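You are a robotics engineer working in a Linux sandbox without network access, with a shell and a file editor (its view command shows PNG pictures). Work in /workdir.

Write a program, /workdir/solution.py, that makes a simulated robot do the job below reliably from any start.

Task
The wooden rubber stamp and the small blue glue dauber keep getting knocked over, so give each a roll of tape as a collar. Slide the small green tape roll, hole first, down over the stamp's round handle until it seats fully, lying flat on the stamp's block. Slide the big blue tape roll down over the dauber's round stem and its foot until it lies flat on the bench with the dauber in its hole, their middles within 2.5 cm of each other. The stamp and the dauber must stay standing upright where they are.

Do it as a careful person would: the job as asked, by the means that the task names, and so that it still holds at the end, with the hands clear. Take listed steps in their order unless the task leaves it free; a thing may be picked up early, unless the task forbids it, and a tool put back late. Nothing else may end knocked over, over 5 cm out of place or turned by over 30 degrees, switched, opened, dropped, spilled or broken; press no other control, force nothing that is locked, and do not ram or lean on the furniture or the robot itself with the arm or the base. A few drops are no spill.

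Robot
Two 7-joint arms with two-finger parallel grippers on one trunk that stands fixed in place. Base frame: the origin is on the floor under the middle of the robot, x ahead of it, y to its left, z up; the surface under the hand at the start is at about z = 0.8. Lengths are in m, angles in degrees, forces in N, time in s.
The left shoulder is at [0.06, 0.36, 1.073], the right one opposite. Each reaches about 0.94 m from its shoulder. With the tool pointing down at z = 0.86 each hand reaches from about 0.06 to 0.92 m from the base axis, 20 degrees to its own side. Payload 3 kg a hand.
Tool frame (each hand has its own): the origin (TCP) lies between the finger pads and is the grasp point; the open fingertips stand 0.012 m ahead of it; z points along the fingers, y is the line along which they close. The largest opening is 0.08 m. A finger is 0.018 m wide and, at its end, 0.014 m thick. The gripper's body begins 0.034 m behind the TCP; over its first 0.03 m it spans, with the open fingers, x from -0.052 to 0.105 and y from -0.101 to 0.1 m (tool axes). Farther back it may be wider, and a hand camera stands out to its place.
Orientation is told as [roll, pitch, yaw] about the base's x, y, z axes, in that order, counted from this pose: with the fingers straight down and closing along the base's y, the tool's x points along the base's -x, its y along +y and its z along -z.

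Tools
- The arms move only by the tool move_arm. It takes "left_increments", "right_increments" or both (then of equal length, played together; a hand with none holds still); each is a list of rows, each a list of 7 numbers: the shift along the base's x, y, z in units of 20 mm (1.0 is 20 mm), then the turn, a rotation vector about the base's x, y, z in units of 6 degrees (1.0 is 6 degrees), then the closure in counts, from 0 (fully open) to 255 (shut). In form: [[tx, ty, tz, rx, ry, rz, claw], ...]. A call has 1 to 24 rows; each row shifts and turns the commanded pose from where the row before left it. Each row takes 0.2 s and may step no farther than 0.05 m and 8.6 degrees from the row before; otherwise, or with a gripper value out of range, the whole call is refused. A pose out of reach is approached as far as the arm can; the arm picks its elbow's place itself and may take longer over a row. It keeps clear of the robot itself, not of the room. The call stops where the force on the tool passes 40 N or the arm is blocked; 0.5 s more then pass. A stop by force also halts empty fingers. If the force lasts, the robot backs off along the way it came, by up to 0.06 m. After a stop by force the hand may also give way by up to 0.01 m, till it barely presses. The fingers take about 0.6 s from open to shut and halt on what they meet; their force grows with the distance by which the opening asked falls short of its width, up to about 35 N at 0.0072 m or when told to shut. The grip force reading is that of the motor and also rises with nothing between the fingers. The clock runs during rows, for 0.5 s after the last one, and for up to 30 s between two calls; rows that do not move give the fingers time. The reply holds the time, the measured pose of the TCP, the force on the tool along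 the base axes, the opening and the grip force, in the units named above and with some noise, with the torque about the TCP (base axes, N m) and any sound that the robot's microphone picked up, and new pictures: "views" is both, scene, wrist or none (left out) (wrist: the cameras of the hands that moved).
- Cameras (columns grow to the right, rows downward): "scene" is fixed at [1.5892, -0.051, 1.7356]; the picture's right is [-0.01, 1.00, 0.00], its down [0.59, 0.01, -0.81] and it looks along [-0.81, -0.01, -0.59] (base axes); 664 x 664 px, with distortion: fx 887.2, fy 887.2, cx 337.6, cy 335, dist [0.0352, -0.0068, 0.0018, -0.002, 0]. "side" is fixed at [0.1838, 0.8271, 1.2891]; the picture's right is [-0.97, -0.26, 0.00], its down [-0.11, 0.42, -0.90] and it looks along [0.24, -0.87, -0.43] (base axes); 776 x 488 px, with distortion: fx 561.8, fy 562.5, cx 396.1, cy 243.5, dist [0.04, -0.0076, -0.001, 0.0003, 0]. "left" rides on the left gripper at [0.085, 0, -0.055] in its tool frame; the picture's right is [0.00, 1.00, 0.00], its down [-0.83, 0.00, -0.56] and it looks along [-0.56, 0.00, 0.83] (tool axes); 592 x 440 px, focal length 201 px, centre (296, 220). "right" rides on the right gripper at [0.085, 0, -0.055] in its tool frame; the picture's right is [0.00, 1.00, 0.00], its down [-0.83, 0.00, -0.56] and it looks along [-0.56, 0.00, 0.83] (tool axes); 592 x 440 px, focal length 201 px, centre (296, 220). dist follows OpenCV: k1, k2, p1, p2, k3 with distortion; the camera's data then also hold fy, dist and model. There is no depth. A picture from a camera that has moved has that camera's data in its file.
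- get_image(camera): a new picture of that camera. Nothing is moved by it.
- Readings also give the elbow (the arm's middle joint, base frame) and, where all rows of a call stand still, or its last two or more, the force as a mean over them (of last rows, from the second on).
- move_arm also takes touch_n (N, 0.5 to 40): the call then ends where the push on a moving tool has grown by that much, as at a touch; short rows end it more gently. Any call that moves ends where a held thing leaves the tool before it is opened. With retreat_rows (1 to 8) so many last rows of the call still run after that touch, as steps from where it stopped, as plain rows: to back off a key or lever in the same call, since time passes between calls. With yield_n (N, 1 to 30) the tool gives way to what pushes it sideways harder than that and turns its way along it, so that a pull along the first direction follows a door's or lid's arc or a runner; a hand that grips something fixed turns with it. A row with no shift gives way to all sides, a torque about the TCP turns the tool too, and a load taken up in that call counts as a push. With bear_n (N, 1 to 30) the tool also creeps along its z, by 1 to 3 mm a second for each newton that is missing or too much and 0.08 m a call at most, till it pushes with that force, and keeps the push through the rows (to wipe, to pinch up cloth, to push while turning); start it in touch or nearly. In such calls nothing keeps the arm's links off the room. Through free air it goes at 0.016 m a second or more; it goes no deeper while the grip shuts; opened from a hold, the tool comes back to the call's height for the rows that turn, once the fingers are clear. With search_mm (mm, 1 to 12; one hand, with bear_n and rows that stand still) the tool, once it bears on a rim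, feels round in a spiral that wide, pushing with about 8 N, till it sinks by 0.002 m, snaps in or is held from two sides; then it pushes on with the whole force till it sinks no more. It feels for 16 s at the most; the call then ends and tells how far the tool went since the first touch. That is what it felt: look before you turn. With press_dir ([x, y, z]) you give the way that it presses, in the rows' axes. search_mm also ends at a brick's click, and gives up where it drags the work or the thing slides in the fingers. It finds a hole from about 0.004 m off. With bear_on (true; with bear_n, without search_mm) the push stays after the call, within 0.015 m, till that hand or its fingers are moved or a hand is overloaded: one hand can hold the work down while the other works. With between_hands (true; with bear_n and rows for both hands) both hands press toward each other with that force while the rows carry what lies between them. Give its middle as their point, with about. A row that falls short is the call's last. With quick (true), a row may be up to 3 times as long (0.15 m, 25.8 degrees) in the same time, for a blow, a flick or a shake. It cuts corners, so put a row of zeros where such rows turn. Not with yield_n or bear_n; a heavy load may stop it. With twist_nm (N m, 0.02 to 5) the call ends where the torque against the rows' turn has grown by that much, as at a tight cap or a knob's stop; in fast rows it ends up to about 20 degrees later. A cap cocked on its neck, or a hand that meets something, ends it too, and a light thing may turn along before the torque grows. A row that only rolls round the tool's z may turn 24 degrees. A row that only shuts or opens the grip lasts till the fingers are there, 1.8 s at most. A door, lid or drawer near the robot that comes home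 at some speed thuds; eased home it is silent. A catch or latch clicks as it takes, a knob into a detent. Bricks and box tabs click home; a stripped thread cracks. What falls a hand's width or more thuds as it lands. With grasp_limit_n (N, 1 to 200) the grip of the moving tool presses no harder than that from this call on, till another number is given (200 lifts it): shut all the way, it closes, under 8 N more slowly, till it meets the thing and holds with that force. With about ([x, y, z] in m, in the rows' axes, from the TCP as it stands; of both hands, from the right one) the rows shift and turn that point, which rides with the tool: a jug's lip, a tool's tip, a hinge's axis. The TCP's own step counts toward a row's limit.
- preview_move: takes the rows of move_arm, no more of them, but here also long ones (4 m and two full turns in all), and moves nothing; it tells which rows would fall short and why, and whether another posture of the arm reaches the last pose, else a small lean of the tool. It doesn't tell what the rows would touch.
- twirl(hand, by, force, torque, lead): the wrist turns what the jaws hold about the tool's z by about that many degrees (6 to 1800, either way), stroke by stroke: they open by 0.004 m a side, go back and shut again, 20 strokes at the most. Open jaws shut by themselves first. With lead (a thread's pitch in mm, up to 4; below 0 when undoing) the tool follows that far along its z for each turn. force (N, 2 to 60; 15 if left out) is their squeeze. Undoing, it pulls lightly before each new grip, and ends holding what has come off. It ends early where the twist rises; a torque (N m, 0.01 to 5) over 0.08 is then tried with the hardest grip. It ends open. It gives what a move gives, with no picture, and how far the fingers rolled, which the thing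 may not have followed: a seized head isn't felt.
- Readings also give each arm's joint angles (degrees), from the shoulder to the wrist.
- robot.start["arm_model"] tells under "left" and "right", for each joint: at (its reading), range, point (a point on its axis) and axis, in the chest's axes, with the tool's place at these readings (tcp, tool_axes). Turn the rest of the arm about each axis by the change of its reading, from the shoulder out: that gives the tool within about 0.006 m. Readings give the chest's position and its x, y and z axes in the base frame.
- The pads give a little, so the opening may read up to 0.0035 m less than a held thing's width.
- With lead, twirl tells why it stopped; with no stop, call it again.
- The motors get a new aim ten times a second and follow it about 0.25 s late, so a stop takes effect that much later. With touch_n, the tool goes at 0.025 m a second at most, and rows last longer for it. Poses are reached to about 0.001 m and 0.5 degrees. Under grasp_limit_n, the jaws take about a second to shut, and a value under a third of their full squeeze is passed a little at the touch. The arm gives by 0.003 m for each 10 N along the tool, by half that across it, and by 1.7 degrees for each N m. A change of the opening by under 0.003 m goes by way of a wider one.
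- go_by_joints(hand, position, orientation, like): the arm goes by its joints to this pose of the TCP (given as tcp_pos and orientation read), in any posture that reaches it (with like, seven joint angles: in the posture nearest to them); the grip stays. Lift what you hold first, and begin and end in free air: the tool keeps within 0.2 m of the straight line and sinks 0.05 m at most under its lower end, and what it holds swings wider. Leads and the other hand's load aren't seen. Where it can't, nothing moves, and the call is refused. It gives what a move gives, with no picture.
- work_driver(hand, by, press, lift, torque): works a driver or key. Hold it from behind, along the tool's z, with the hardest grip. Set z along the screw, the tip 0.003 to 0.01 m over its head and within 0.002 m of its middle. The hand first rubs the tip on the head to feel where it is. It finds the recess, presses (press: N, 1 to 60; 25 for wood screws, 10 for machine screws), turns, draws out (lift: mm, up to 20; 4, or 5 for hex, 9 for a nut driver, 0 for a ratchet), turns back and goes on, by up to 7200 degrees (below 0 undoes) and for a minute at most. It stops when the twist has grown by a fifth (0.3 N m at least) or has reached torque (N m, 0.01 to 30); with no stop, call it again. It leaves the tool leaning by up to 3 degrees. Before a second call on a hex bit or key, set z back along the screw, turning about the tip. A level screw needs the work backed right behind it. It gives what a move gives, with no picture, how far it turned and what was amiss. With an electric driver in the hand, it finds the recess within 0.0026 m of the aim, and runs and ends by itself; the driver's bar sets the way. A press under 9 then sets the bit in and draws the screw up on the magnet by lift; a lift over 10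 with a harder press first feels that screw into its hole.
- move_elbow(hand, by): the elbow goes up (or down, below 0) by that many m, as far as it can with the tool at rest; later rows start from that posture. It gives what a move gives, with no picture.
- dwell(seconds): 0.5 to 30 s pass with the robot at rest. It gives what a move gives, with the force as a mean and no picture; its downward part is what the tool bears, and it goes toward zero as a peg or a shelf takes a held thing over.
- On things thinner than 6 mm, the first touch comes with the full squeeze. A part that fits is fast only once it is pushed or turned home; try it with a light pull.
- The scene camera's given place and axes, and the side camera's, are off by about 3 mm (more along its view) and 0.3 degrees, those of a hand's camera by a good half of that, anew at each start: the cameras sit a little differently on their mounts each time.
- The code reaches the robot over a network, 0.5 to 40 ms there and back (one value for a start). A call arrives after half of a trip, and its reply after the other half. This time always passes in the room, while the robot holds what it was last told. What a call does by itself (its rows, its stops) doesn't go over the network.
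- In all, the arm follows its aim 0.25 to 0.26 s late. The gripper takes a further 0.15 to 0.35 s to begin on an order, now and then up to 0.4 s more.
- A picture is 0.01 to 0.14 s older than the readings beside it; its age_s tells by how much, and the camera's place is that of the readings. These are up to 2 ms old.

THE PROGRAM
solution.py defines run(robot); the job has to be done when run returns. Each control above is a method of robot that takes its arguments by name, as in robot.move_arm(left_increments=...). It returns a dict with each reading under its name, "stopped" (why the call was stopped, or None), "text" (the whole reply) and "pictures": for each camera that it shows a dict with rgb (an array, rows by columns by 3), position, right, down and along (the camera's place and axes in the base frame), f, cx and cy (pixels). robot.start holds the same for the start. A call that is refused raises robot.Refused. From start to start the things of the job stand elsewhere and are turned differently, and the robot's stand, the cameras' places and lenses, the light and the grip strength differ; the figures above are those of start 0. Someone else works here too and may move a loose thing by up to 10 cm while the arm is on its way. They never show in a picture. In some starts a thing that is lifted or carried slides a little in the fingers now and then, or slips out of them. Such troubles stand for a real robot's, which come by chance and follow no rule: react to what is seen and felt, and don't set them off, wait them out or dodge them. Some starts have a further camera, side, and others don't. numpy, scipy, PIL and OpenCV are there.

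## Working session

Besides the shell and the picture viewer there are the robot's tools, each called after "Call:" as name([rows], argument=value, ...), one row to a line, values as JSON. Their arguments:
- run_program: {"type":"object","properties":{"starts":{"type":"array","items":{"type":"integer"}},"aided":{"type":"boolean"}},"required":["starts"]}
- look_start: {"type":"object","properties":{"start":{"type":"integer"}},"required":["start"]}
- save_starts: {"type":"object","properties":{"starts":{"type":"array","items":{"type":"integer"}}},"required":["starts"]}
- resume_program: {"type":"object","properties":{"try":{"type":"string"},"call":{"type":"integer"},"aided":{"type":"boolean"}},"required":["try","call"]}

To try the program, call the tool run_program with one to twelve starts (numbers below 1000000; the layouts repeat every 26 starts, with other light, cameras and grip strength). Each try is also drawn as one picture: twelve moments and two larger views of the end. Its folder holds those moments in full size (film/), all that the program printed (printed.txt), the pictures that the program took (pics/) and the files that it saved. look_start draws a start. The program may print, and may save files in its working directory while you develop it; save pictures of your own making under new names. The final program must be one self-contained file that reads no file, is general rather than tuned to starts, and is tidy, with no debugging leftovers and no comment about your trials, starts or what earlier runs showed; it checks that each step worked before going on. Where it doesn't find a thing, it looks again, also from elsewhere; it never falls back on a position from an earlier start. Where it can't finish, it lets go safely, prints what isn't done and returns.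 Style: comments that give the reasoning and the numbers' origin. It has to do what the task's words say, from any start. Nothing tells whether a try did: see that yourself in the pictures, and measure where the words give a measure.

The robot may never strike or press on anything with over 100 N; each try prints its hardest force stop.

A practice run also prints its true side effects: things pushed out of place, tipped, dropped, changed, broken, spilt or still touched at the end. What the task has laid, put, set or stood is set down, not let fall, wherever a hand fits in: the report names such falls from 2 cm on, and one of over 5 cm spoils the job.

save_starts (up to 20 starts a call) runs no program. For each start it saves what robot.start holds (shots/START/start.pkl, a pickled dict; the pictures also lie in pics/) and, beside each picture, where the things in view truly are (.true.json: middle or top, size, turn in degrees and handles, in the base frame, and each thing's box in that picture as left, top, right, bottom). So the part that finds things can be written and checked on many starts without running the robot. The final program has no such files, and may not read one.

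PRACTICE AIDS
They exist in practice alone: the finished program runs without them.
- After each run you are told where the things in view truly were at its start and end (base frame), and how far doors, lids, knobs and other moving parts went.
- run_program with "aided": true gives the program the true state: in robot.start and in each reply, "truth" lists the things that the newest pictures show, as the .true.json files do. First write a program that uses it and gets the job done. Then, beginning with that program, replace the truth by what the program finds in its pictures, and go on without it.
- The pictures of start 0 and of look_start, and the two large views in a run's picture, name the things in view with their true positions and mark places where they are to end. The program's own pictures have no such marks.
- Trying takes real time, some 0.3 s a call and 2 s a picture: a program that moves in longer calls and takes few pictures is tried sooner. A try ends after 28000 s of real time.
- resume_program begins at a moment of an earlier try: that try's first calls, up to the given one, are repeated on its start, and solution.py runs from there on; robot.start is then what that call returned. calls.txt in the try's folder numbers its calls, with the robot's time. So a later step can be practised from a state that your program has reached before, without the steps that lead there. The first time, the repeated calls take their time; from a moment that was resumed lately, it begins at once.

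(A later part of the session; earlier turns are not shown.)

```bash
cd /workdir; mkdir -p dev; cat > dev/truth.py <<'E'
import json,glob,pickle
def truth(s):
    d={}
    for f in glob.glob(f'/workdir/shots/{s}/pics/*.true.json'):
        for t in json.load(open(f))['things']:
            d.setdefault(t['name'],t)
    return d
def start(s): return pickle.load(open(f'/workdir/shots/{s}/start.pkl','rb'))
if __name__=='__main__':
    names=set()
    for s in range(26):
        d=truth(s); st=start(s); names|=set(d)
        print(s,list(st['pictures']),st['left_tcp_pos'],st['right_tcp_pos'],st['chest position'],st['left_orientation'],st['right_orientation'],st['pictures']['scene']['position'])
        for n in d:
            if 'tape' in n or 'stamp' in n or 'daub' in n or 'bench' in n or 'platen' in n: print('    ',{k:v for k,v in d[n].items() if k not in('box','moves','axis','now','shut_open')})
    print(names)
E
python3 dev/truth.py
```

```text
0 ['scene', 'right', 'left', 'side'] [0.6098, 0.1166, 1.0496] [0.4857, -0.4236, 1.1221] [0.0001, -0.0001, 1.0729] [0.0, 0.0, 0.0] [0.0, 0.0, 0.0] [ 1.5892 -0.051   1.7356]
     {'name': 'insulating tape', 'centre': [0.525, -0.312, 0.809], 'size': [0.062, 0.062, 0.019], 'yaw': -166.0, 'tilt': 0, 'foot_top_z': [0.8, 0.819]}
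     {'name': 'rubber stamp', 'centre': [0.816, -0.335, 0.839], 'size': [0.062, 0.032, 0.078], 'yaw': 179.0, 'tilt': 0, 'foot_top_z': [0.8, 0.878], 'handles': [[0.816, -0.335, 0.861]]}
     {'name': 'masking tape', 'centre': [0.431, 0.301, 0.812], 'size': [0.112, 0.112, 0.025], 'yaw': 124.0, 'tilt': 0, 'foot_top_z': [0.8, 0.825]}
     {'name': 'steel bench top', 'top': [0.688, -0.075, 0.8], 'size': [1.21, 0.856], 'yaw': -90.0}
     {'name': 'press platen', 'centre': [0.701, -0.443, 0.946]}
1 ['scene', 'right', 'left', 'side'] [0.5389, -0.0341, 1.0357] [0.4135, -0.4294, 1.1146] [-0.0001, 0.0001, 1.0731] [0.0, 0.0, 0.0] [0.0, 0.1, -0.1] [ 0.9465 -0.2923  1.5032]
     {'name': 'insulating tape', 'centre': [0.439, -0.233, 0.809], 'size': [0.062, 0.062, 0.019], 'yaw': -81.0, 'tilt': 0, 'foot_top_z': [0.8, 0.819]}
     {'name': 'rubber stamp', 'centre': [0.514, -0.382, 0.839], 'size': [0.062, 0.032, 0.078], 'yaw': 127.0, 'tilt': 0, 'foot_top_z': [0.8, 0.878], 'handles': [[0.514, -0.382, 0.861]]}
     {'name': 'masking tape', 'centre': [0.451, 0.078, 0.812], 'size': [0.112, 0.112, 0.025], 'yaw': -154.0, 'tilt': 0, 'foot_top_z': [0.8, 0.825]}
     {'name': 'press platen', 'centre': [0.701, -0.443, 0.946]}
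2 ['scene', 'right', 'left', 'side'] [0.5031, 0.298, 1.1002] [0.51, -0.1357, 1.1263] [0.0, -0.0001, 1.0731] [0.0, 0.0, 0.0] [0.0, 0.0, 0.0] [0.7433 0.6408 1.3768]
     {'name': 'insulating tape', 'centre': [0.427, -0.185, 0.809], 'size': [0.062, 0.062, 0.019], 'yaw': -172.0, 'tilt': 0, 'foot_top_z': [0.8, 0.819]}
     {'name': 'rubber stamp', 'centre': [0.538, -0.122, 0.839], 'size': [0.062, 0.032, 0.078], 'yaw': -29.0, 'tilt': 0, 'foot_top_z': [0.8, 0.878], 'handles': [[0.538, -0.122, 0.861]]}
     {'name': 'masking tape', 'centre': [0.393, 0.294, 0.812], 'size': [0.112, 0.112, 0.025], 'yaw': 99.0, 'tilt': 0, 'foot_top_z': [0.8, 0.825]}
     {'name': 'steel bench top', 'top': [0.738, 0.025, 0.8], 'size': [1.21, 0.856], 'yaw': -90.0}
     {'name': 'blue glue dauber', 'centre': [0.498, 0.135, 0.826], 'size': [0.04, 0.03, 0.052], 'yaw': -90.0, 'tilt': 0, 'foot_top_z': [0.8, 0.852]}
     {'name': 'press platen', 'centre': [0.751, -0.343, 0.946]}
3 ['scene', 'right', 'left', 'side'] [0.5183, 0.1854, 1.1172] [0.5406, -0.2481, 1.1183] [0.0001, 0.0002, 1.073] [0.0, 0.0, 0.0] [0.0, 0.0, 0.0] [ 0.3951 -0.6782  1.3792]
     {'name': 'insulating tape', 'centre': [0.52, -0.216, 0.809], 'size': [0.062, 0.062, 0.019], 'yaw': -105.0, 'tilt': 0, 'foot_top_z': [0.8, 0.819]}
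     {'name': 'rubber stamp', 'centre': [0.538, -0.125, 0.839], 'size': [0.062, 0.032, 0.078], 'yaw': 157.0, 'tilt': 0, 'foot_top_z': [0.8, 0.878], 'handles': [[0.538, -0.125, 0.861]]}
     {'name': 'masking tape', 'centre': [0.481, 0.19, 0.812], 'size': [0.112, 0.112, 0.025], 'yaw': -110.0, 'tilt': 0, 'foot_top_z': [0.8, 0.825]}
     {'name': 'steel bench top', 'top': [0.738, 0.025, 0.8], 'size': [1.21, 0.856], 'yaw': -90.0}
     {'name': 'press platen', 'centre': [0.751, -0.343, 0.946]}
     {'name': 'blue glue dauber', 'centre': [0.506, 0.058, 0.826], 'size': [0.04, 0.03, 0.052], 'yaw': -90.0, 'tilt': 0, 'foot_top_z': [0.8, 0.852]}
4 ['scene', 'right', 'left', 'side'] [0.659, 0.1588, 1.1308] [0.5255, -0.2476, 1.1141] [0.0001, -0.0001, 1.073] [0.0, 0.0, 0.0] [0.0, 0.0, 0.0] [0.3955 0.5823 1.5149]
     {'name': 'insulating tape', 'centre': [0.378, -0.161, 0.809], 'size': [0.062, 0.062, 0.019], 'yaw': 15.0, 'tilt': 0, 'foot_top_z': [0.8, 0.819]}
     {'name': 'rubber stamp', 'centre': [0.479, -0.199, 0.839], 'size': [0.062, 0.032, 0.078], 'yaw': -78.0, 'tilt': 0, 'foot_top_z': [0.8, 0.878], 'handles': [[0.479, -0.199, 0.861]]}
     {'name': 'masking tape', 'centre': [0.396, 0.152, 0.812], 'size': [0.112, 0.112, 0.025], 'yaw': 95.0, 'tilt': 0, 'foot_top_z': [0.8, 0.825]}
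     {'name': 'steel bench top', 'top': [0.738, -0.025, 0.8], 'size': [1.21, 0.856], 'yaw': -90.0}
     {'name': 'press platen', 'centre': [0.751, -0.393, 0.946]}
5 ['scene', 'right', 'left', 'side'] [0.4629, 0.2412, 1.1066] [0.5505, -0.2506, 1.0438] [-0.0, -0.0, 1.0731] [0.0, 0.0, 0.0] [0.0, 0.0, 0.0] [0.8491 0.4235 1.5903]
     {'name': 'insulating tape', 'centre': [0.447, -0.334, 0.809], 'size': [0.062, 0.062, 0.019], 'yaw': 141.0, 'tilt': 0, 'foot_top_z': [0.8, 0.819]}
     {'name': 'rubber stamp', 'centre': [0.631, -0.039, 0.839], 'size': [0.062, 0.032, 0.078], 'yaw': 93.0, 'tilt': 0, 'foot_top_z': [0.8, 0.878], 'handles': [[0.631, -0.039, 0.861]]}
     {'name': 'masking tape', 'centre': [0.567, 0.306, 0.812], 'size': [0.112, 0.112, 0.025], 'yaw': 87.0, 'tilt': 0, 'foot_top_z': [0.8, 0.825]}
     {'name': 'steel bench top', 'top': [0.838, -0.025, 0.8], 'size': [1.21, 0.856], 'yaw': -90.0}
     {'name': 'press platen', 'centre': [0.851, -0.393, 0.946]}
     {'name': 'blue glue dauber', 'centre': [0.473, 0.036, 0.826], 'size': [0.04, 0.03, 0.052], 'yaw': -90.0, 'tilt': 0, 'foot_top_z': [0.8, 0.852]}
6 ['scene', 'right', 'left', 'side'] [0.6576, 0.1423, 1.1224] [0.4948, -0.3981, 1.0791] [-0.0002, -0.0001, 1.0729] [0.0, 0.0, 0.0] [0.0, 0.0, 0.0] [-0.1873 -0.8274  2.2916]
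     {'name': 'insulating tape', 'centre': [0.475, -0.388, 0.809], 'size': [0.062, 0.062, 0.019], 'yaw': -115.0, 'tilt': 0, 'foot_top_z': [0.8, 0.819]}
     {'name': 'rubber stamp', 'centre': [0.586, -0.37, 0.839], 'size': [0.062, 0.032, 0.078], 'yaw': -17.0, 'tilt': 0, 'foot_top_z': [0.8, 0.878], 'handles': [[0.586, -0.37, 0.861]]}
     {'name': 'masking tape', 'centre': [0.446, 0.271, 0.812], 'size': [0.112, 0.112, 0.025], 'yaw': -109.0, 'tilt': 0, 'foot_top_z': [0.8, 0.825]}
     {'name': 'steel bench top', 'top': [0.788, 0.025, 0.8], 'size': [1.21, 0.856], 'yaw': -90.0}
     {'name': 'press platen', 'centre': [0.801, -0.343, 0.946]}
     {'name': 'blue glue dauber', 'centre': [0.493, 0.076, 0.826], 'size': [0.04, 0.03, 0.052], 'yaw': -90.0, 'tilt': 0, 'foot_top_z': [0.8, 0.852]}
7 ['scene', 'right', 'left', 'side'] [0.4837, 0.0396, 1.0364] [0.5305, -0.4132, 1.123] [0.0001, -0.0001, 1.073] [0.0, 0.0, 0.0] [0.0, 0.0, 0.0] [ 0.1847 -0.8325  1.4874]
     {'name': 'insulating tape', 'centre': [0.552, -0.466, 0.809], 'size': [0.062, 0.062, 0.019], 'yaw': -170.0, 'tilt': 0, 'foot_top_z': [0.8, 0.819]}
     {'name': 'rubber stamp', 'centre': [0.549, -0.248, 0.839], 'size': [0.062, 0.032, 0.078], 'yaw': -73.0, 'tilt': 0, 'foot_top_z': [0.8, 0.878], 'handles': [[0.549, -0.248, 0.861]]}
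     {'name': 'masking tape', 'centre': [0.458, 0.161, 0.812], 'size': [0.112, 0.112, 0.025], 'yaw': 4.0, 'tilt': 0, 'foot_top_z': [0.8, 0.825]}
     {'name': 'steel bench top', 'top': [0.738, -0.025, 0.8], 'size': [1.21, 0.856], 'yaw': -90.0}
     {'name': 'blue glue dauber', 'centre': [0.517, -0.035, 0.826], 'size': [0.04, 0.03, 0.052], 'yaw': -90.0, 'tilt': 0, 'foot_top_z': [0.8, 0.852]}
     {'name': 'press platen', 'centre': [0.751, -0.393, 0.946]}
8 ['scene', 'right', 'left', 'side'] [0.6492, 0.2145, 1.1375] [0.5171, -0.2856, 1.0341] [-0.0001, -0.0001, 1.0731] [0.0, 0.0, 0.0] [0.0, 0.0, 0.0] [1.1185 0.2998 1.5189]
     {'name': 'insulating tape', 'centre': [0.451, -0.252, 0.809], 'size': [0.062, 0.062, 0.019], 'yaw': -36.0, 'tilt': 0, 'foot_top_z': [0.8, 0.819]}
     {'name': 'rubber stamp', 'centre': [0.597, -0.319, 0.839], 'size': [0.062, 0.032, 0.078], 'yaw': 17.0, 'tilt': 0, 'foot_top_z': [0.8, 0.878], 'handles': [[0.597, -0.319, 0.861]]}
     {'name': 'masking tape', 'centre': [0.493, 0.402, 0.812], 'size': [0.112, 0.112, 0.025], 'yaw': -87.0, 'tilt': 0, 'foot_top_z': [0.8, 0.825]}
     {'name': 'steel bench top', 'top': [0.788, 0.025, 0.8], 'size': [1.21, 0.856], 'yaw': -90.0}
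     {'name': 'press platen', 'centre': [0.801, -0.343, 0.946]}
     {'name': 'blue glue dauber', 'centre': [0.441, -0.061, 0.826], 'size': [0.04, 0.03, 0.052], 'yaw': -90.0, 'tilt': 0, 'foot_top_z': [0.8, 0.852]}
9 ['scene', 'right', 'left', 'side'] [0.5107, 0.3144, 1.048] [0.5249, -0.187, 1.0345] [0.0, 0.0, 1.0729] [0.0, 0.0, 0.0] [0.0, 0.0, 0.0] [ 1.1636 -0.6444  1.8399]
     {'name': 'insulating tape', 'centre': [0.554, -0.33, 0.809], 'size': [0.062, 0.062, 0.019], 'yaw': 44.0, 'tilt': 0, 'foot_top_z': [0.8, 0.819]}
     {'name': 'rubber stamp', 'centre': [0.796, -0.082, 0.839], 'size': [0.062, 0.032, 0.078], 'yaw': 60.0, 'tilt': 0, 'foot_top_z': [0.8, 0.878], 'handles': [[0.796, -0.082, 0.861]]}
     {'name': 'masking tape', 'centre': [0.363, 0.374, 0.812], 'size': [0.112, 0.112, 0.025], 'yaw': 11.0, 'tilt': 0, 'foot_top_z': [0.8, 0.825]}
     {'name': 'steel bench top', 'top': [0.738, -0.025, 0.8], 'size': [1.21, 0.856], 'yaw': -90.0}
     {'name': 'blue glue dauber', 'centre': [0.422, 0.176, 0.826], 'size': [0.04, 0.03, 0.052], 'yaw': -90.0, 'tilt': 0, 'foot_top_z': [0.8, 0.852]}
     {'name': 'press platen', 'centre': [0.751, -0.393, 0.946]}
10 ['scene', 'right', 'left', 'side'] [0.6063, 0.177, 1.0461] [0.56, -0.3966, 1.068] [0.0, 0.0001, 1.0731] [0.0, 0.0, 0.0] [0.0, 0.0, 0.0] [ 1.1229 -0.0434  1.4343]
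     {'name': 'insulating tape', 'centre': [0.42, -0.071, 0.809], 'size': [0.062, 0.062, 0.019], 'yaw': -171.0, 'tilt': 0, 'foot_top_z': [0.8, 0.819]}
     {'name': 'rubber stamp', 'centre': [0.666, -0.23, 0.839], 'size': [0.062, 0.032, 0.078], 'yaw': 50.0, 'tilt': 0, 'foot_top_z': [0.8, 0.878], 'handles': [[0.666, -0.23, 0.861]]}
     {'name': 'masking tape', 'centre': [0.436, 0.161, 0.812], 'size': [0.112, 0.112, 0.025], 'yaw': 120.0, 'tilt': 0, 'foot_top_z': [0.8, 0.825]}
     {'name': 'steel bench top', 'top': [0.788, 0.025, 0.8], 'size': [1.21, 0.856], 'yaw': -90.0}
     {'name': 'press platen', 'centre': [0.801, -0.343, 0.946]}
11 ['scene', 'right', 'left', 'side'] [0.4739, 0.2736, 1.1208] [0.4514, -0.1778, 1.0538] [-0.0002, -0.0001, 1.073] [0.0, 0.0, 0.0] [0.0, 0.0, 0.0] [ 0.7826 -0.4875  1.6288]
     {'name': 'insulating tape', 'centre': [0.275, -0.241, 0.809], 'size': [0.062, 0.062, 0.019], 'yaw': 127.0, 'tilt': 0, 'foot_top_z': [0.8, 0.819]}
     {'name': 'rubber stamp', 'centre': [0.756, -0.104, 0.839], 'size': [0.062, 0.032, 0.078], 'yaw': -90.0, 'tilt': 0, 'foot_top_z': [0.8, 0.878], 'handles': [[0.756, -0.104, 0.861]]}
     {'name': 'masking tape', 'centre': [0.31, 0.183, 0.812], 'size': [0.112, 0.112, 0.025], 'yaw': 4.0, 'tilt': 0, 'foot_top_z': [0.8, 0.825]}
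     {'name': 'steel bench top', 'top': [0.638, 0.075, 0.8], 'size': [1.21, 0.856], 'yaw': -90.0}
     {'name': 'press platen', 'centre': [0.651, -0.293, 0.946]}
     {'name': 'blue glue dauber', 'centre': [0.403, 0.226, 0.826], 'size': [0.04, 0.03, 0.052], 'yaw': -90.0, 'tilt': 0, 'foot_top_z': [0.8, 0.852]}
12 ['scene', 'right', 'left', 'side'] [0.4749, 0.2403, 1.0876] [0.5429, -0.2313, 1.1187] [-0.0001, 0.0001, 1.0729] [0.0, 0.0, 0.0] [0.0, 0.0, 0.0] [0.8473 0.0111 1.6315]
     {'name': 'insulating tape', 'centre': [0.488, -0.127, 0.809], 'size': [0.062, 0.062, 0.019], 'yaw': 125.0, 'tilt': 0, 'foot_top_z': [0.8, 0.819]}
     {'name': 'rubber stamp', 'centre': [0.616, -0.172, 0.839], 'size': [0.062, 0.032, 0.078], 'yaw': -168.0, 'tilt': 0, 'foot_top_z': [0.8, 0.878], 'handles': [[0.616, -0.172, 0.861]]}
     {'name': 'masking tape', 'centre': [0.458, 0.172, 0.812], 'size': [0.112, 0.112, 0.025], 'yaw': -5.0, 'tilt': 0, 'foot_top_z': [0.8, 0.825]}
     {'name': 'steel bench top', 'top': [0.688, -0.025, 0.8], 'size': [1.21, 0.856], 'yaw': -90.0}
     {'name': 'press platen', 'centre': [0.701, -0.393, 0.946]}
     {'name': 'blue glue dauber', 'centre': [0.327, 0.177, 0.826], 'size': [0.04, 0.03, 0.052], 'yaw': -90.0, 'tilt': 0, 'foot_top_z': [0.8, 0.852]}
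13 ['scene', 'right', 'left', 'side'] [0.6228, 0.2731, 1.0512] [0.5403, -0.2885, 1.1034] [-0.0001, -0.0001, 1.073] [0.0, 0.0, 0.0] [0.0, 0.0, 0.0] [1.1465 0.4022 1.4988]
     {'name': 'insulating tape', 'centre': [0.551, -0.383, 0.809], 'size': [0.062, 0.062, 0.019], 'yaw': 150.0, 'tilt': 0, 'foot_top_z': [0.8, 0.819]}
     {'name': 'rubber stamp', 'centre': [0.49, -0.186, 0.839], 'size': [0.062, 0.032, 0.078], 'yaw': -172.0, 'tilt': 0, 'foot_top_z': [0.8, 0.878], 'handles': [[0.49, -0.186, 0.861]]}
     {'name': 'masking tape', 'centre': [0.462, 0.447, 0.812], 'size': [0.112, 0.112, 0.025], 'yaw': 88.0, 'tilt': 0, 'foot_top_z': [0.8, 0.825]}
     {'name': 'steel bench top', 'top': [0.738, -0.025, 0.8], 'size': [1.21, 0.856], 'yaw': -90.0}
     {'name': 'press platen', 'centre': [0.751, -0.393, 0.946]}
14 ['scene', 'right', 'left', 'side'] [0.4853, 0.0012, 1.126] [0.4748, -0.384, 1.0929] [0.0001, 0.0001, 1.0729] [0.0, 0.0, 0.0] [0.0, 0.0, 0.0] [ 1.0783 -0.0186  1.38  ]
     {'name': 'insulating tape', 'centre': [0.338, -0.298, 0.809], 'size': [0.062, 0.062, 0.019], 'yaw': 75.0, 'tilt': 0, 'foot_top_z': [0.8, 0.819]}
     {'name': 'rubber stamp', 'centre': [0.599, -0.217, 0.839], 'size': [0.062, 0.032, 0.078], 'yaw': 11.0, 'tilt': 0, 'foot_top_z': [0.8, 0.878], 'handles': [[0.599, -0.217, 0.861]]}
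     {'name': 'masking tape', 'centre': [0.418, 0.155, 0.812], 'size': [0.112, 0.112, 0.025], 'yaw': -170.0, 'tilt': 0, 'foot_top_z': [0.8, 0.825]}
     {'name': 'steel bench top', 'top': [0.738, 0.025, 0.8], 'size': [1.21, 0.856], 'yaw': -90.0}
     {'name': 'press platen', 'centre': [0.751, -0.343, 0.946]}
     {'name': 'blue glue dauber', 'centre': [0.42, -0.231, 0.826], 'size': [0.04, 0.03, 0.052], 'yaw': -90.0, 'tilt': 0, 'foot_top_z': [0.8, 0.852]}
15 ['scene', 'right', 'left', 'side'] [0.5913, 0.1779, 1.0698] [0.53, -0.2952, 1.087] [0.0001, 0.0, 1.0728] [0.0, 0.0, 0.0] [0.0, 0.0, 0.0] [1.1778 0.3378 1.9643]
     {'name': 'insulating tape', 'centre': [0.518, -0.181, 0.809], 'size': [0.062, 0.062, 0.019], 'yaw': -168.0, 'tilt': 0, 'foot_top_z': [0.8, 0.819]}
     {'name': 'rubber stamp', 'centre': [0.681, -0.29, 0.839], 'size': [0.062, 0.032, 0.078], 'yaw': 161.0, 'tilt': 0, 'foot_top_z': [0.8, 0.878], 'handles': [[0.681, -0.29, 0.861]]}
     {'name': 'masking tape', 'centre': [0.592, 0.349, 0.812], 'size': [0.112, 0.112, 0.025], 'yaw': -92.0, 'tilt': 0, 'foot_top_z': [0.8, 0.825]}
     {'name': 'steel bench top', 'top': [0.838, -0.025, 0.8], 'size': [1.21, 0.856], 'yaw': -90.0}
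     {'name': 'blue glue dauber', 'centre': [0.491, -0.018, 0.826], 'size': [0.04, 0.03, 0.052], 'yaw': -90.0, 'tilt': 0, 'foot_top_z': [0.8, 0.852]}
     {'name': 'press platen', 'centre': [0.851, -0.393, 0.946]}
16 ['scene', 'right', 'left', 'side'] [0.5638, 0.1625, 1.1309] [0.3411, -0.6721, 1.0456] [0.0001, 0.0001, 1.0729] [0.0, 0.0, 0.0] [0.0, 0.0, 0.0] [1.0237 0.4268 1.9857]
     {'name': 'insulating tape', 'centre': [0.825, -0.322, 0.809], 'size': [0.062, 0.062, 0.019], 'yaw': 111.0, 'tilt': 0, 'foot_top_z': [0.8, 0.819]}
     {'name': 'rubber stamp', 'centre': [0.764, -0.024, 0.839], 'size': [0.062, 0.032, 0.078], 'yaw': 171.0, 'tilt': 0, 'foot_top_z': [0.8, 0.878], 'handles': [[0.764, -0.024, 0.861]]}
     {'name': 'masking tape', 'centre': [0.47, 0.251, 0.812], 'size': [0.112, 0.112, 0.025], 'yaw': 135.0, 'tilt': 0, 'foot_top_z': [0.8, 0.825]}
     {'name': 'steel bench top', 'top': [0.893, 0.151, 0.8], 'size': [1.21, 0.856], 'yaw': -45.0}
17 ['scene', 'right', 'left', 'side'] [0.333, 0.043, 1.1243] [0.4301, -0.2828, 1.1025] [0.0001, -0.0, 1.073] [0.0, 0.0, 0.0] [0.0, 0.0, 0.0] [1.3618 0.2037 1.7124]
     {'name': 'insulating tape', 'centre': [0.629, -0.374, 0.809], 'size': [0.062, 0.062, 0.019], 'yaw': 76.0, 'tilt': 0, 'foot_top_z': [0.8, 0.819]}
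     {'name': 'rubber stamp', 'centre': [0.709, -0.263, 0.839], 'size': [0.062, 0.032, 0.078], 'yaw': 14.0, 'tilt': 0, 'foot_top_z': [0.8, 0.878], 'handles': [[0.709, -0.263, 0.861]]}
     {'name': 'masking tape', 'centre': [0.468, 0.087, 0.812], 'size': [0.112, 0.112, 0.025], 'yaw': 55.0, 'tilt': 0, 'foot_top_z': [0.8, 0.825]}
     {'name': 'steel bench top', 'top': [0.788, -0.075, 0.8], 'size': [1.21, 0.856], 'yaw': -90.0}
     {'name': 'blue glue dauber', 'centre': [0.546, -0.039, 0.826], 'size': [0.04, 0.03, 0.052], 'yaw': -90.0, 'tilt': 0, 'foot_top_z': [0.8, 0.852]}
     {'name': 'press platen', 'centre': [0.801, -0.443, 0.946]}
18 ['scene', 'right', 'left', 'side'] [0.4838, 0.3204, 1.1179] [0.5531, -0.1797, 1.0934] [0.0001, -0.0002, 1.0729] [0.0, 0.0, 0.0] [0.0, 0.0, 0.0] [1.4745 0.3342 1.7158]
     {'name': 'insulating tape', 'centre': [0.525, -0.172, 0.809], 'size': [0.062, 0.062, 0.019], 'yaw': -64.0, 'tilt': 0, 'foot_top_z': [0.8, 0.819]}
     {'name': 'rubber stamp', 'centre': [0.84, -0.079, 0.839], 'size': [0.062, 0.032, 0.078], 'yaw': 145.0, 'tilt': 0, 'foot_top_z': [0.8, 0.878], 'handles': [[0.84, -0.079, 0.861]]}
     {'name': 'masking tape', 'centre': [0.406, 0.361, 0.812], 'size': [0.112, 0.112, 0.025], 'yaw': -90.0, 'tilt': 0, 'foot_top_z': [0.8, 0.825]}
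     {'name': 'steel bench top', 'top': [0.688, 0.125, 0.8], 'size': [1.21, 0.856], 'yaw': -90.0}
     {'name': 'press platen', 'centre': [0.701, -0.243, 0.946]}
19 ['scene', 'right', 'left', 'side'] [0.4062, -0.0599, 1.0967] [0.4095, -0.4694, 1.0308] [-0.0001, -0.0, 1.0728] [0.0, 0.0, 0.0] [0.0, 0.0, 0.0] [0.9772 0.0026 1.5775]
     {'name': 'insulating tape', 'centre': [0.419, -0.465, 0.809], 'size': [0.062, 0.062, 0.019], 'yaw': 127.0, 'tilt': 0, 'foot_top_z': [0.8, 0.819]}
     {'name': 'rubber stamp', 'centre': [0.573, -0.371, 0.839], 'size': [0.062, 0.032, 0.078], 'yaw': 89.0, 'tilt': 0, 'foot_top_z': [0.8, 0.878], 'handles': [[0.573, -0.371, 0.861]]}
     {'name': 'masking tape', 'centre': [0.407, 0.051, 0.812], 'size': [0.112, 0.112, 0.025], 'yaw': -174.0, 'tilt': 0, 'foot_top_z': [0.8, 0.825]}
     {'name': 'steel bench top', 'top': [0.738, -0.075, 0.8], 'size': [1.21, 0.856], 'yaw': -90.0}
     {'name': 'blue glue dauber', 'centre': [0.44, -0.265, 0.826], 'size': [0.04, 0.03, 0.052], 'yaw': -90.0, 'tilt': 0, 'foot_top_z': [0.8, 0.852]}
     {'name': 'press platen', 'centre': [0.751, -0.443, 0.946]}
20 ['scene', 'right', 'left', 'side'] [0.4094, 0.0318, 1.1053] [0.4619, -0.3047, 1.1142] [0.0001, -0.0001, 1.0731] [0.0, 0.0, 0.0] [0.0, 0.0, 0.0] [1.1899 0.06   1.6438]
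     {'name': 'insulating tape', 'centre': [0.407, -0.3, 0.809], 'size': [0.062, 0.062, 0.019], 'yaw': 36.0, 'tilt': 0, 'foot_top_z': [0.8, 0.819]}
     {'name': 'rubber stamp', 'centre': [0.787, -0.309, 0.839], 'size': [0.062, 0.032, 0.078], 'yaw': 81.0, 'tilt': 0, 'foot_top_z': [0.8, 0.878], 'handles': [[0.787, -0.309, 0.861]]}
     {'name': 'masking tape', 'centre': [0.428, 0.378, 0.812], 'size': [0.112, 0.112, 0.025], 'yaw': -74.0, 'tilt': 0, 'foot_top_z': [0.8, 0.825]}
     {'name': 'steel bench top', 'top': [0.738, -0.075, 0.8], 'size': [1.21, 0.856], 'yaw': -90.0}
     {'name': 'blue glue dauber', 'centre': [0.481, -0.287, 0.826], 'size': [0.04, 0.03, 0.052], 'yaw': -90.0, 'tilt': 0, 'foot_top_z': [0.8, 0.852]}
     {'name': 'press platen', 'centre': [0.751, -0.443, 0.946]}
21 ['scene', 'right', 'left', 'side'] [0.4074, 0.0512, 1.0896] [0.4777, -0.3439, 1.1267] [-0.0001, 0.0, 1.073] [0.0, 0.0, 0.0] [0.0, 0.0, 0.0] [1.1311 0.8484 1.7779]
     {'name': 'insulating tape', 'centre': [0.35, -0.352, 0.809], 'size': [0.062, 0.062, 0.019], 'yaw': -115.0, 'tilt': 0, 'foot_top_z': [0.8, 0.819]}
     {'name': 'rubber stamp', 'centre': [0.89, -0.353, 0.839], 'size': [0.062, 0.032, 0.078], 'yaw': 90.0, 'tilt': 0, 'foot_top_z': [0.8, 0.878], 'handles': [[0.89, -0.353, 0.861]]}
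     {'name': 'masking tape', 'centre': [0.408, 0.263, 0.812], 'size': [0.112, 0.112, 0.025], 'yaw': -15.0, 'tilt': 0, 'foot_top_z': [0.8, 0.825]}
     {'name': 'steel bench top', 'top': [0.738, -0.125, 0.8], 'size': [1.21, 0.856], 'yaw': -90.0}
     {'name': 'blue glue dauber', 'centre': [0.409, -0.087, 0.826], 'size': [0.04, 0.03, 0.052], 'yaw': -90.0, 'tilt': 0, 'foot_top_z': [0.8, 0.852]}
     {'name': 'press platen', 'centre': [0.751, -0.493, 0.946]}
22 ['scene', 'right', 'left', 'side'] [0.5484, 0.2149, 1.1289] [0.602, -0.3374, 1.0648] [-0.0, 0.0001, 1.0731] [0.0, 0.0, 0.0] [0.0, 0.0, 0.0] [ 1.197  -1.0129  2.0514]
     {'name': 'insulating tape', 'centre': [0.502, -0.008, 0.809], 'size': [0.062, 0.062, 0.019], 'yaw': 157.0, 'tilt': 0, 'foot_top_z': [0.8, 0.819]}
     {'name': 'rubber stamp', 'centre': [0.584, -0.409, 0.839], 'size': [0.062, 0.032, 0.078], 'yaw': 9.0, 'tilt': 0, 'foot_top_z': [0.8, 0.878], 'handles': [[0.584, -0.409, 0.861]]}
     {'name': 'masking tape', 'centre': [0.405, 0.237, 0.812], 'size': [0.112, 0.112, 0.025], 'yaw': 35.0, 'tilt': 0, 'foot_top_z': [0.8, 0.825]}
     {'name': 'steel bench top', 'top': [0.738, 0.025, 0.8], 'size': [1.21, 0.856], 'yaw': -90.0}
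     {'name': 'press platen', 'centre': [0.751, -0.343, 0.946]}
     {'name': 'blue glue dauber', 'centre': [0.506, 0.087, 0.826], 'size': [0.04, 0.03, 0.052], 'yaw': -90.0, 'tilt': 0, 'foot_top_z': [0.8, 0.852]}
23 ['scene', 'right', 'left', 'side'] [0.5482, 0.1794, 1.0753] [0.541, -0.1947, 1.0381] [-0.0, 0.0001, 1.073] [0.0, 0.0, 0.0] [0.0, 0.0, 0.0] [ 0.8867 -0.5188  1.5478]
     {'name': 'insulating tape', 'centre': [0.508, -0.185, 0.809], 'size': [0.062, 0.062, 0.019], 'yaw': -48.0, 'tilt': 0, 'foot_top_z': [0.8, 0.819]}
     {'name': 'rubber stamp', 'centre': [0.858, -0.133, 0.839], 'size': [0.062, 0.032, 0.078], 'yaw': 45.0, 'tilt': 0, 'foot_top_z': [0.8, 0.878], 'handles': [[0.858, -0.133, 0.861]]}
     {'name': 'masking tape', 'centre': [0.41, 0.33, 0.812], 'size': [0.112, 0.112, 0.025], 'yaw': 166.0, 'tilt': 0, 'foot_top_z': [0.8, 0.825]}
     {'name': 'steel bench top', 'top': [0.788, -0.025, 0.8], 'size': [1.21, 0.856], 'yaw': -90.0}
     {'name': 'blue glue dauber', 'centre': [0.492, -0.003, 0.826], 'size': [0.04, 0.03, 0.052], 'yaw': -90.0, 'tilt': 0, 'foot_top_z': [0.8, 0.852]}
     {'name': 'press platen', 'centre': [0.801, -0.393, 0.946]}
24 ['scene', 'right', 'left', 'side'] [0.5399, 0.1763, 1.0726] [0.5223, -0.1968, 1.1239] [-0.0, 0.0002, 1.0729] [0.0, 0.0, 0.0] [0.0, 0.0, 0.0] [ 0.2938 -0.6991  1.4744]
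     {'name': 'insulating tape', 'centre': [0.334, -0.273, 0.809], 'size': [0.062, 0.062, 0.019], 'yaw': 174.0, 'tilt': 0, 'foot_top_z': [0.8, 0.819]}
     {'name': 'rubber stamp', 'centre': [0.615, -0.261, 0.839], 'size': [0.062, 0.032, 0.078], 'yaw': 141.0, 'tilt': 0, 'foot_top_z': [0.8, 0.878], 'handles': [[0.615, -0.261, 0.861]]}
     {'name': 'masking tape', 'centre': [0.465, 0.474, 0.812], 'size': [0.112, 0.112, 0.025], 'yaw': 120.0, 'tilt': 0, 'foot_top_z': [0.8, 0.825]}
     {'name': 'steel bench top', 'top': [0.738, 0.025, 0.8], 'size': [1.21, 0.856], 'yaw': -90.0}
     {'name': 'press platen', 'centre': [0.751, -0.343, 0.946]}
     {'name': 'blue glue dauber', 'centre': [0.478, -0.017, 0.826], 'size': [0.04, 0.03, 0.052], 'yaw': -90.0, 'tilt': 0, 'foot_top_z': [0.8, 0.852]}
25 ['scene', 'right', 'left', 'side'] [0.4832, 0.0456, 1.03] [0.5764, -0.3713, 1.1247] [-0.0002, 0.0001, 1.0732] [0.0, 0.0, 0.0] [0.0, 0.0, 0.0] [ 1.5003 -0.101   1.6087]
     {'name': 'insulating tape', 'centre': [0.575, -0.305, 0.809], 'size': [0.062, 0.062, 0.019], 'yaw': 122.0, 'tilt': 0, 'foot_top_z': [0.8, 0.819]}
     {'name': 'rubber stamp', 'centre': [0.695, -0.316, 0.839], 'size': [0.062, 0.032, 0.078], 'yaw': 45.0, 'tilt': 0, 'foot_top_z': [0.8, 0.878], 'handles': [[0.695, -0.316, 0.861]]}
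     {'name': 'masking tape', 'centre': [0.489, 0.197, 0.812], 'size': [0.112, 0.112, 0.025], 'yaw': -134.0, 'tilt': 0, 'foot_top_z': [0.8, 0.825]}
     {'name': 'steel bench top', 'top': [0.788, -0.075, 0.8], 'size': [1.21, 0.856], 'yaw': -90.0}
     {'name': 'press platen', 'centre': [0.801, -0.443, 0.946]}
     {'name': 'blue glue dauber', 'centre': [0.448, -0.164, 0.826], 'size': [0.04, 0.03, 0.052], 'yaw': -90.0, 'tilt': 0, 'foot_top_z': [0.8, 0.852]}
{'green cork tray', 'sanding block', 'insulating tape', 'cork pad', 'pine blank', 'steel bench top', 'masking tape', 'rubber stamp', 'blue parts box', 'grooved pine coaster', 'clamp pad', 'beeswax tin', 'green feed lever', 'fittings drawer', 'transfer pusher', 'blue glue dauber', 'black suction head', 'blue transfer lever', 'cork glue pot', 'press platen'}
```

```bash
cd /workdir; cat > dev/mont.py <<'E'
import sys,cv2,numpy as np
sys.path.insert(0,'/workdir/dev')
from truth import *
def fit(im,w,h):
    s=min(w/im.shape[1],h/im.shape[0]); r=cv2.resize(im,None,fx=s,fy=s,interpolation=cv2.INTER_AREA if s<1 else cv2.INTER_CUBIC)
    o=np.zeros((h,w,3),np.uint8); o[:r.shape[0],:r.shape[1]]=r[:h,:w]; return o
if __name__=='__main__':
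  for k in range(0,26,3):
    rows=[]
    for s in range(k,min(k+3,26)):
        st=start(s)
        r=np.hstack([fit(st['pictures'][c]['rgb'],500,380) for c in ['scene','side','right','left']])
        cv2.putText(r,str(s),(5,25),0,1,(255,255,0),2)
        rows.append(r)
    cv2.imwrite(f'dev/m{k}.jpg',np.vstack(rows)[...,::-1],[1,92])
E
python3 dev/mont.py
```

```text
(no output)
```

View /workdir/dev/m0.jpg

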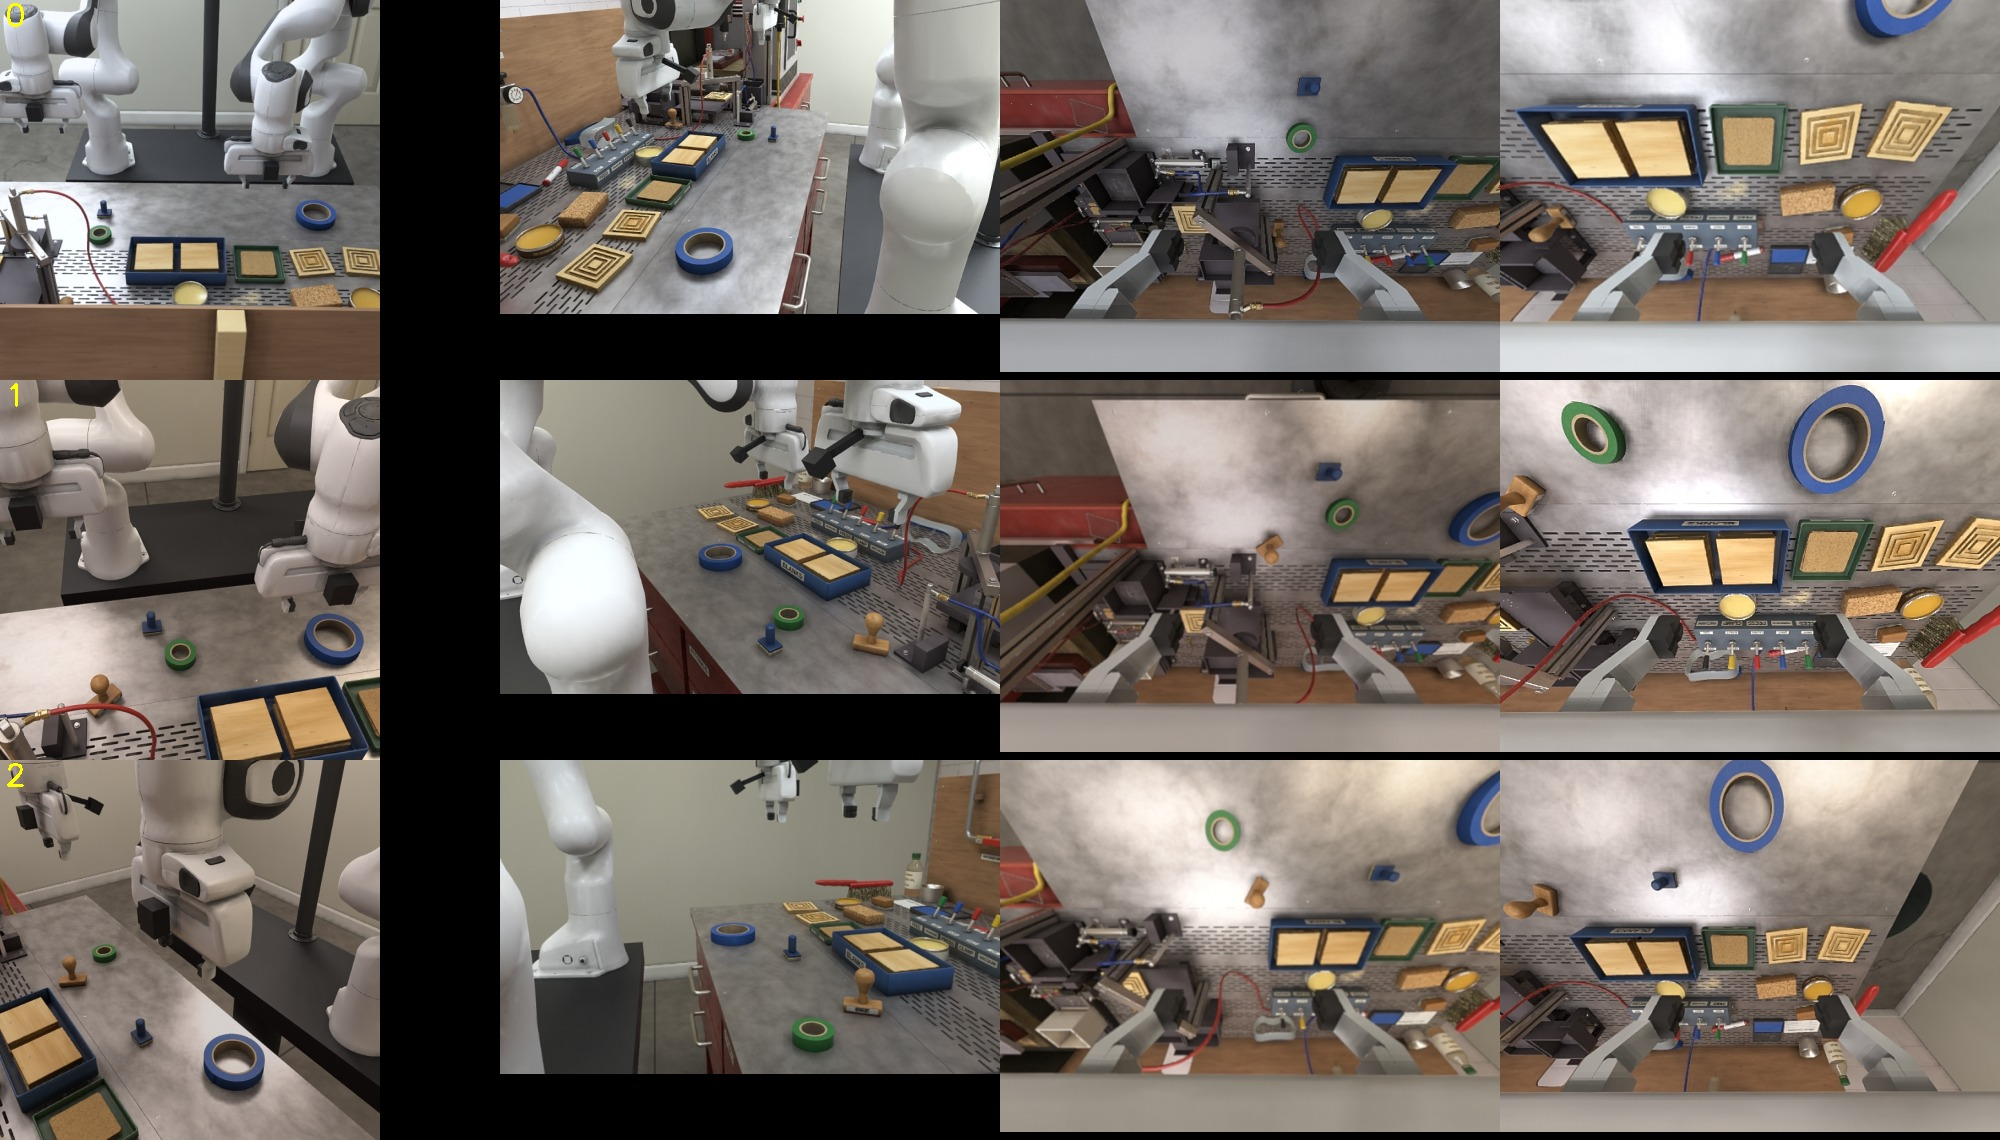

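View /workdir/dev/m3.jpg

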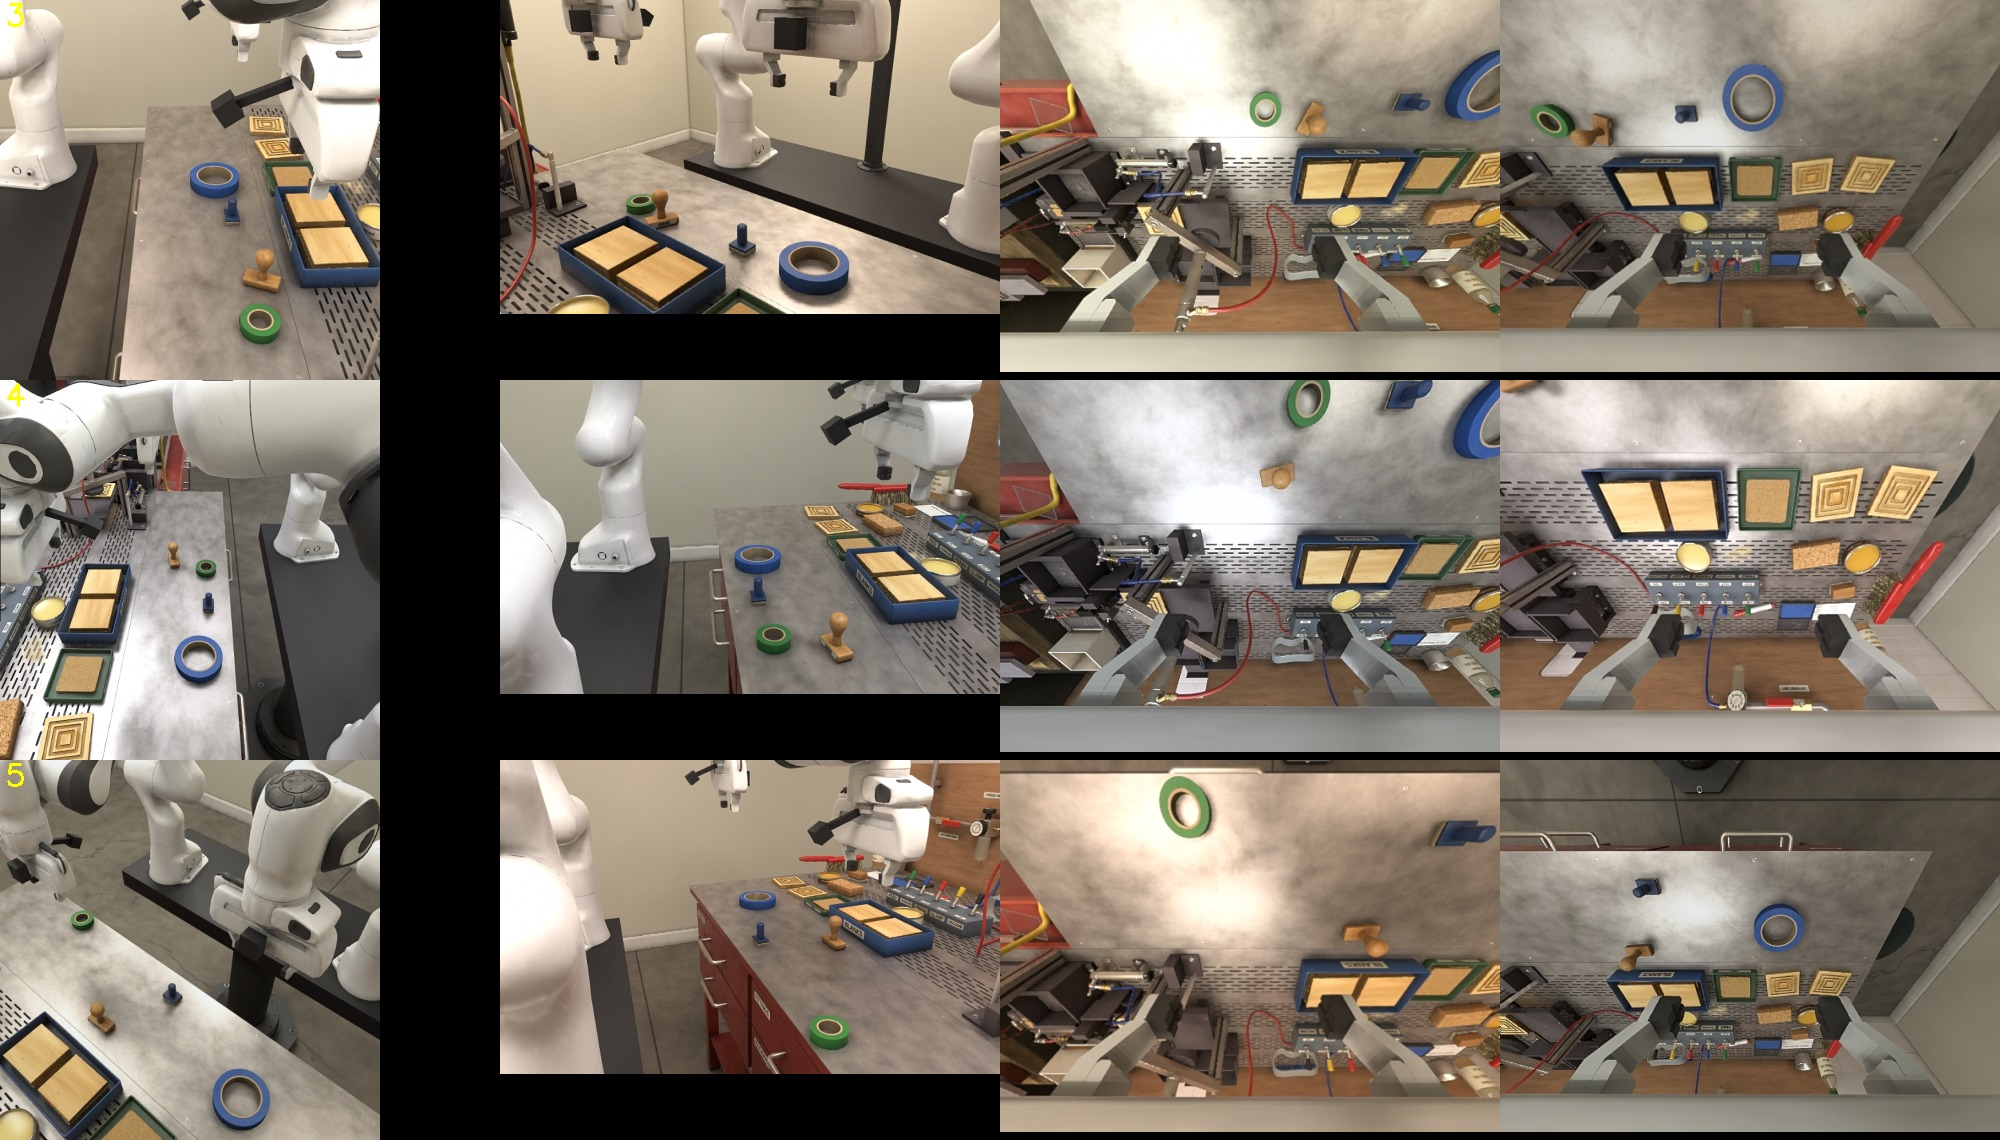

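```bash
cd /workdir; cat > dev/m2.py <<'E'
from mont import *
for name,L in (('a',[9,11,16]),('b',[18,20,21]),('c',[23,22,17])):
    rows=[]
    for s in L:
        st=start(s)
        r=np.hstack([fit(st['pictures'][c]['rgb'],w,420) for c,w in [('scene',420),('side',668),('right',565)]])
        cv2.putText(r,str(s),(5,25),0,1,(255,255,0),2)
        rows.append(r)
    cv2.imwrite(f'/workdir/dev/m{name}.jpg',np.vstack(rows)[...,::-1],[1,92])
for s in range(26):
    d=truth(s)
    if 'press platen' in d:
        p=np.array(d['press platen']['centre'])
        print(s,[ (np.array(d[n]['centre'])-p)[:2].round(3) if n in d else None for n in ['rubber stamp','insulating tape','masking tape','blue glue dauber']])
E
python3 dev/m2.py
```

```text
0 [array([0.115, 0.108]), array([-0.176,  0.131]), array([-0.27 ,  0.744]), None]
1 [array([-0.187,  0.061]), array([-0.262,  0.21 ]), array([-0.25 ,  0.521]), None]
2 [array([-0.213,  0.221]), array([-0.324,  0.158]), array([-0.358,  0.637]), array([-0.253,  0.478])]
3 [array([-0.213,  0.218]), array([-0.231,  0.127]), array([-0.27 ,  0.533]), array([-0.245,  0.401])]
4 [array([-0.272,  0.194]), array([-0.373,  0.232]), array([-0.355,  0.545]), None]
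5 [array([-0.22 ,  0.354]), array([-0.404,  0.059]), array([-0.284,  0.699]), array([-0.378,  0.429])]
6 [array([-0.215, -0.027]), array([-0.326, -0.045]), array([-0.355,  0.614]), array([-0.308,  0.419])]
7 [array([-0.202,  0.145]), array([-0.199, -0.073]), array([-0.293,  0.554]), array([-0.234,  0.358])]
8 [array([-0.204,  0.024]), array([-0.35 ,  0.091]), array([-0.308,  0.745]), array([-0.36 ,  0.282])]
9 [array([0.045, 0.311]), array([-0.197,  0.063]), array([-0.388,  0.767]), array([-0.329,  0.569])]
10 [array([-0.135,  0.113]), array([-0.381,  0.272]), array([-0.365,  0.504]), None]
11 [array([0.105, 0.189]), array([-0.376,  0.052]), array([-0.341,  0.476]), array([-0.248,  0.519])]
12 [array([-0.085,  0.221]), array([-0.213,  0.266]), array([-0.243,  0.565]), array([-0.374,  0.57 ])]
13 [array([-0.261,  0.207]), array([-0.2 ,  0.01]), array([-0.289,  0.84 ]), None]
14 [array([-0.152,  0.126]), array([-0.413,  0.045]), array([-0.333,  0.498]), array([-0.331,  0.112])]
15 [array([-0.17 ,  0.103]), array([-0.333,  0.212]), array([-0.259,  0.742]), array([-0.36 ,  0.375])]
17 [array([-0.092,  0.18 ]), array([-0.172,  0.069]), array([-0.333,  0.53 ]), array([-0.255,  0.404])]
18 [array([0.139, 0.164]), array([-0.176,  0.071]), array([-0.295,  0.604]), None]
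19 [array([-0.178,  0.072]), array([-0.332, -0.022]), array([-0.344,  0.494]), array([-0.311,  0.178])]
20 [array([0.036, 0.134]), array([-0.344,  0.143]), array([-0.323,  0.821]), array([-0.27 ,  0.156])]
21 [array([0.139, 0.14 ]), array([-0.401,  0.141]), array([-0.343,  0.756]), array([-0.342,  0.406])]
22 [array([-0.167, -0.066]), array([-0.249,  0.335]), array([-0.346,  0.58 ]), array([-0.245,  0.43 ])]
23 [array([0.057, 0.26 ]), array([-0.293,  0.208]), array([-0.391,  0.723]), array([-0.309,  0.39 ])]
24 [array([-0.136,  0.082]), array([-0.417,  0.07 ]), array([-0.286,  0.817]), array([-0.273,  0.326])]
25 [array([-0.106,  0.127]), array([-0.226,  0.138]), array([-0.312,  0.64 ]), array([-0.353,  0.279])]
```

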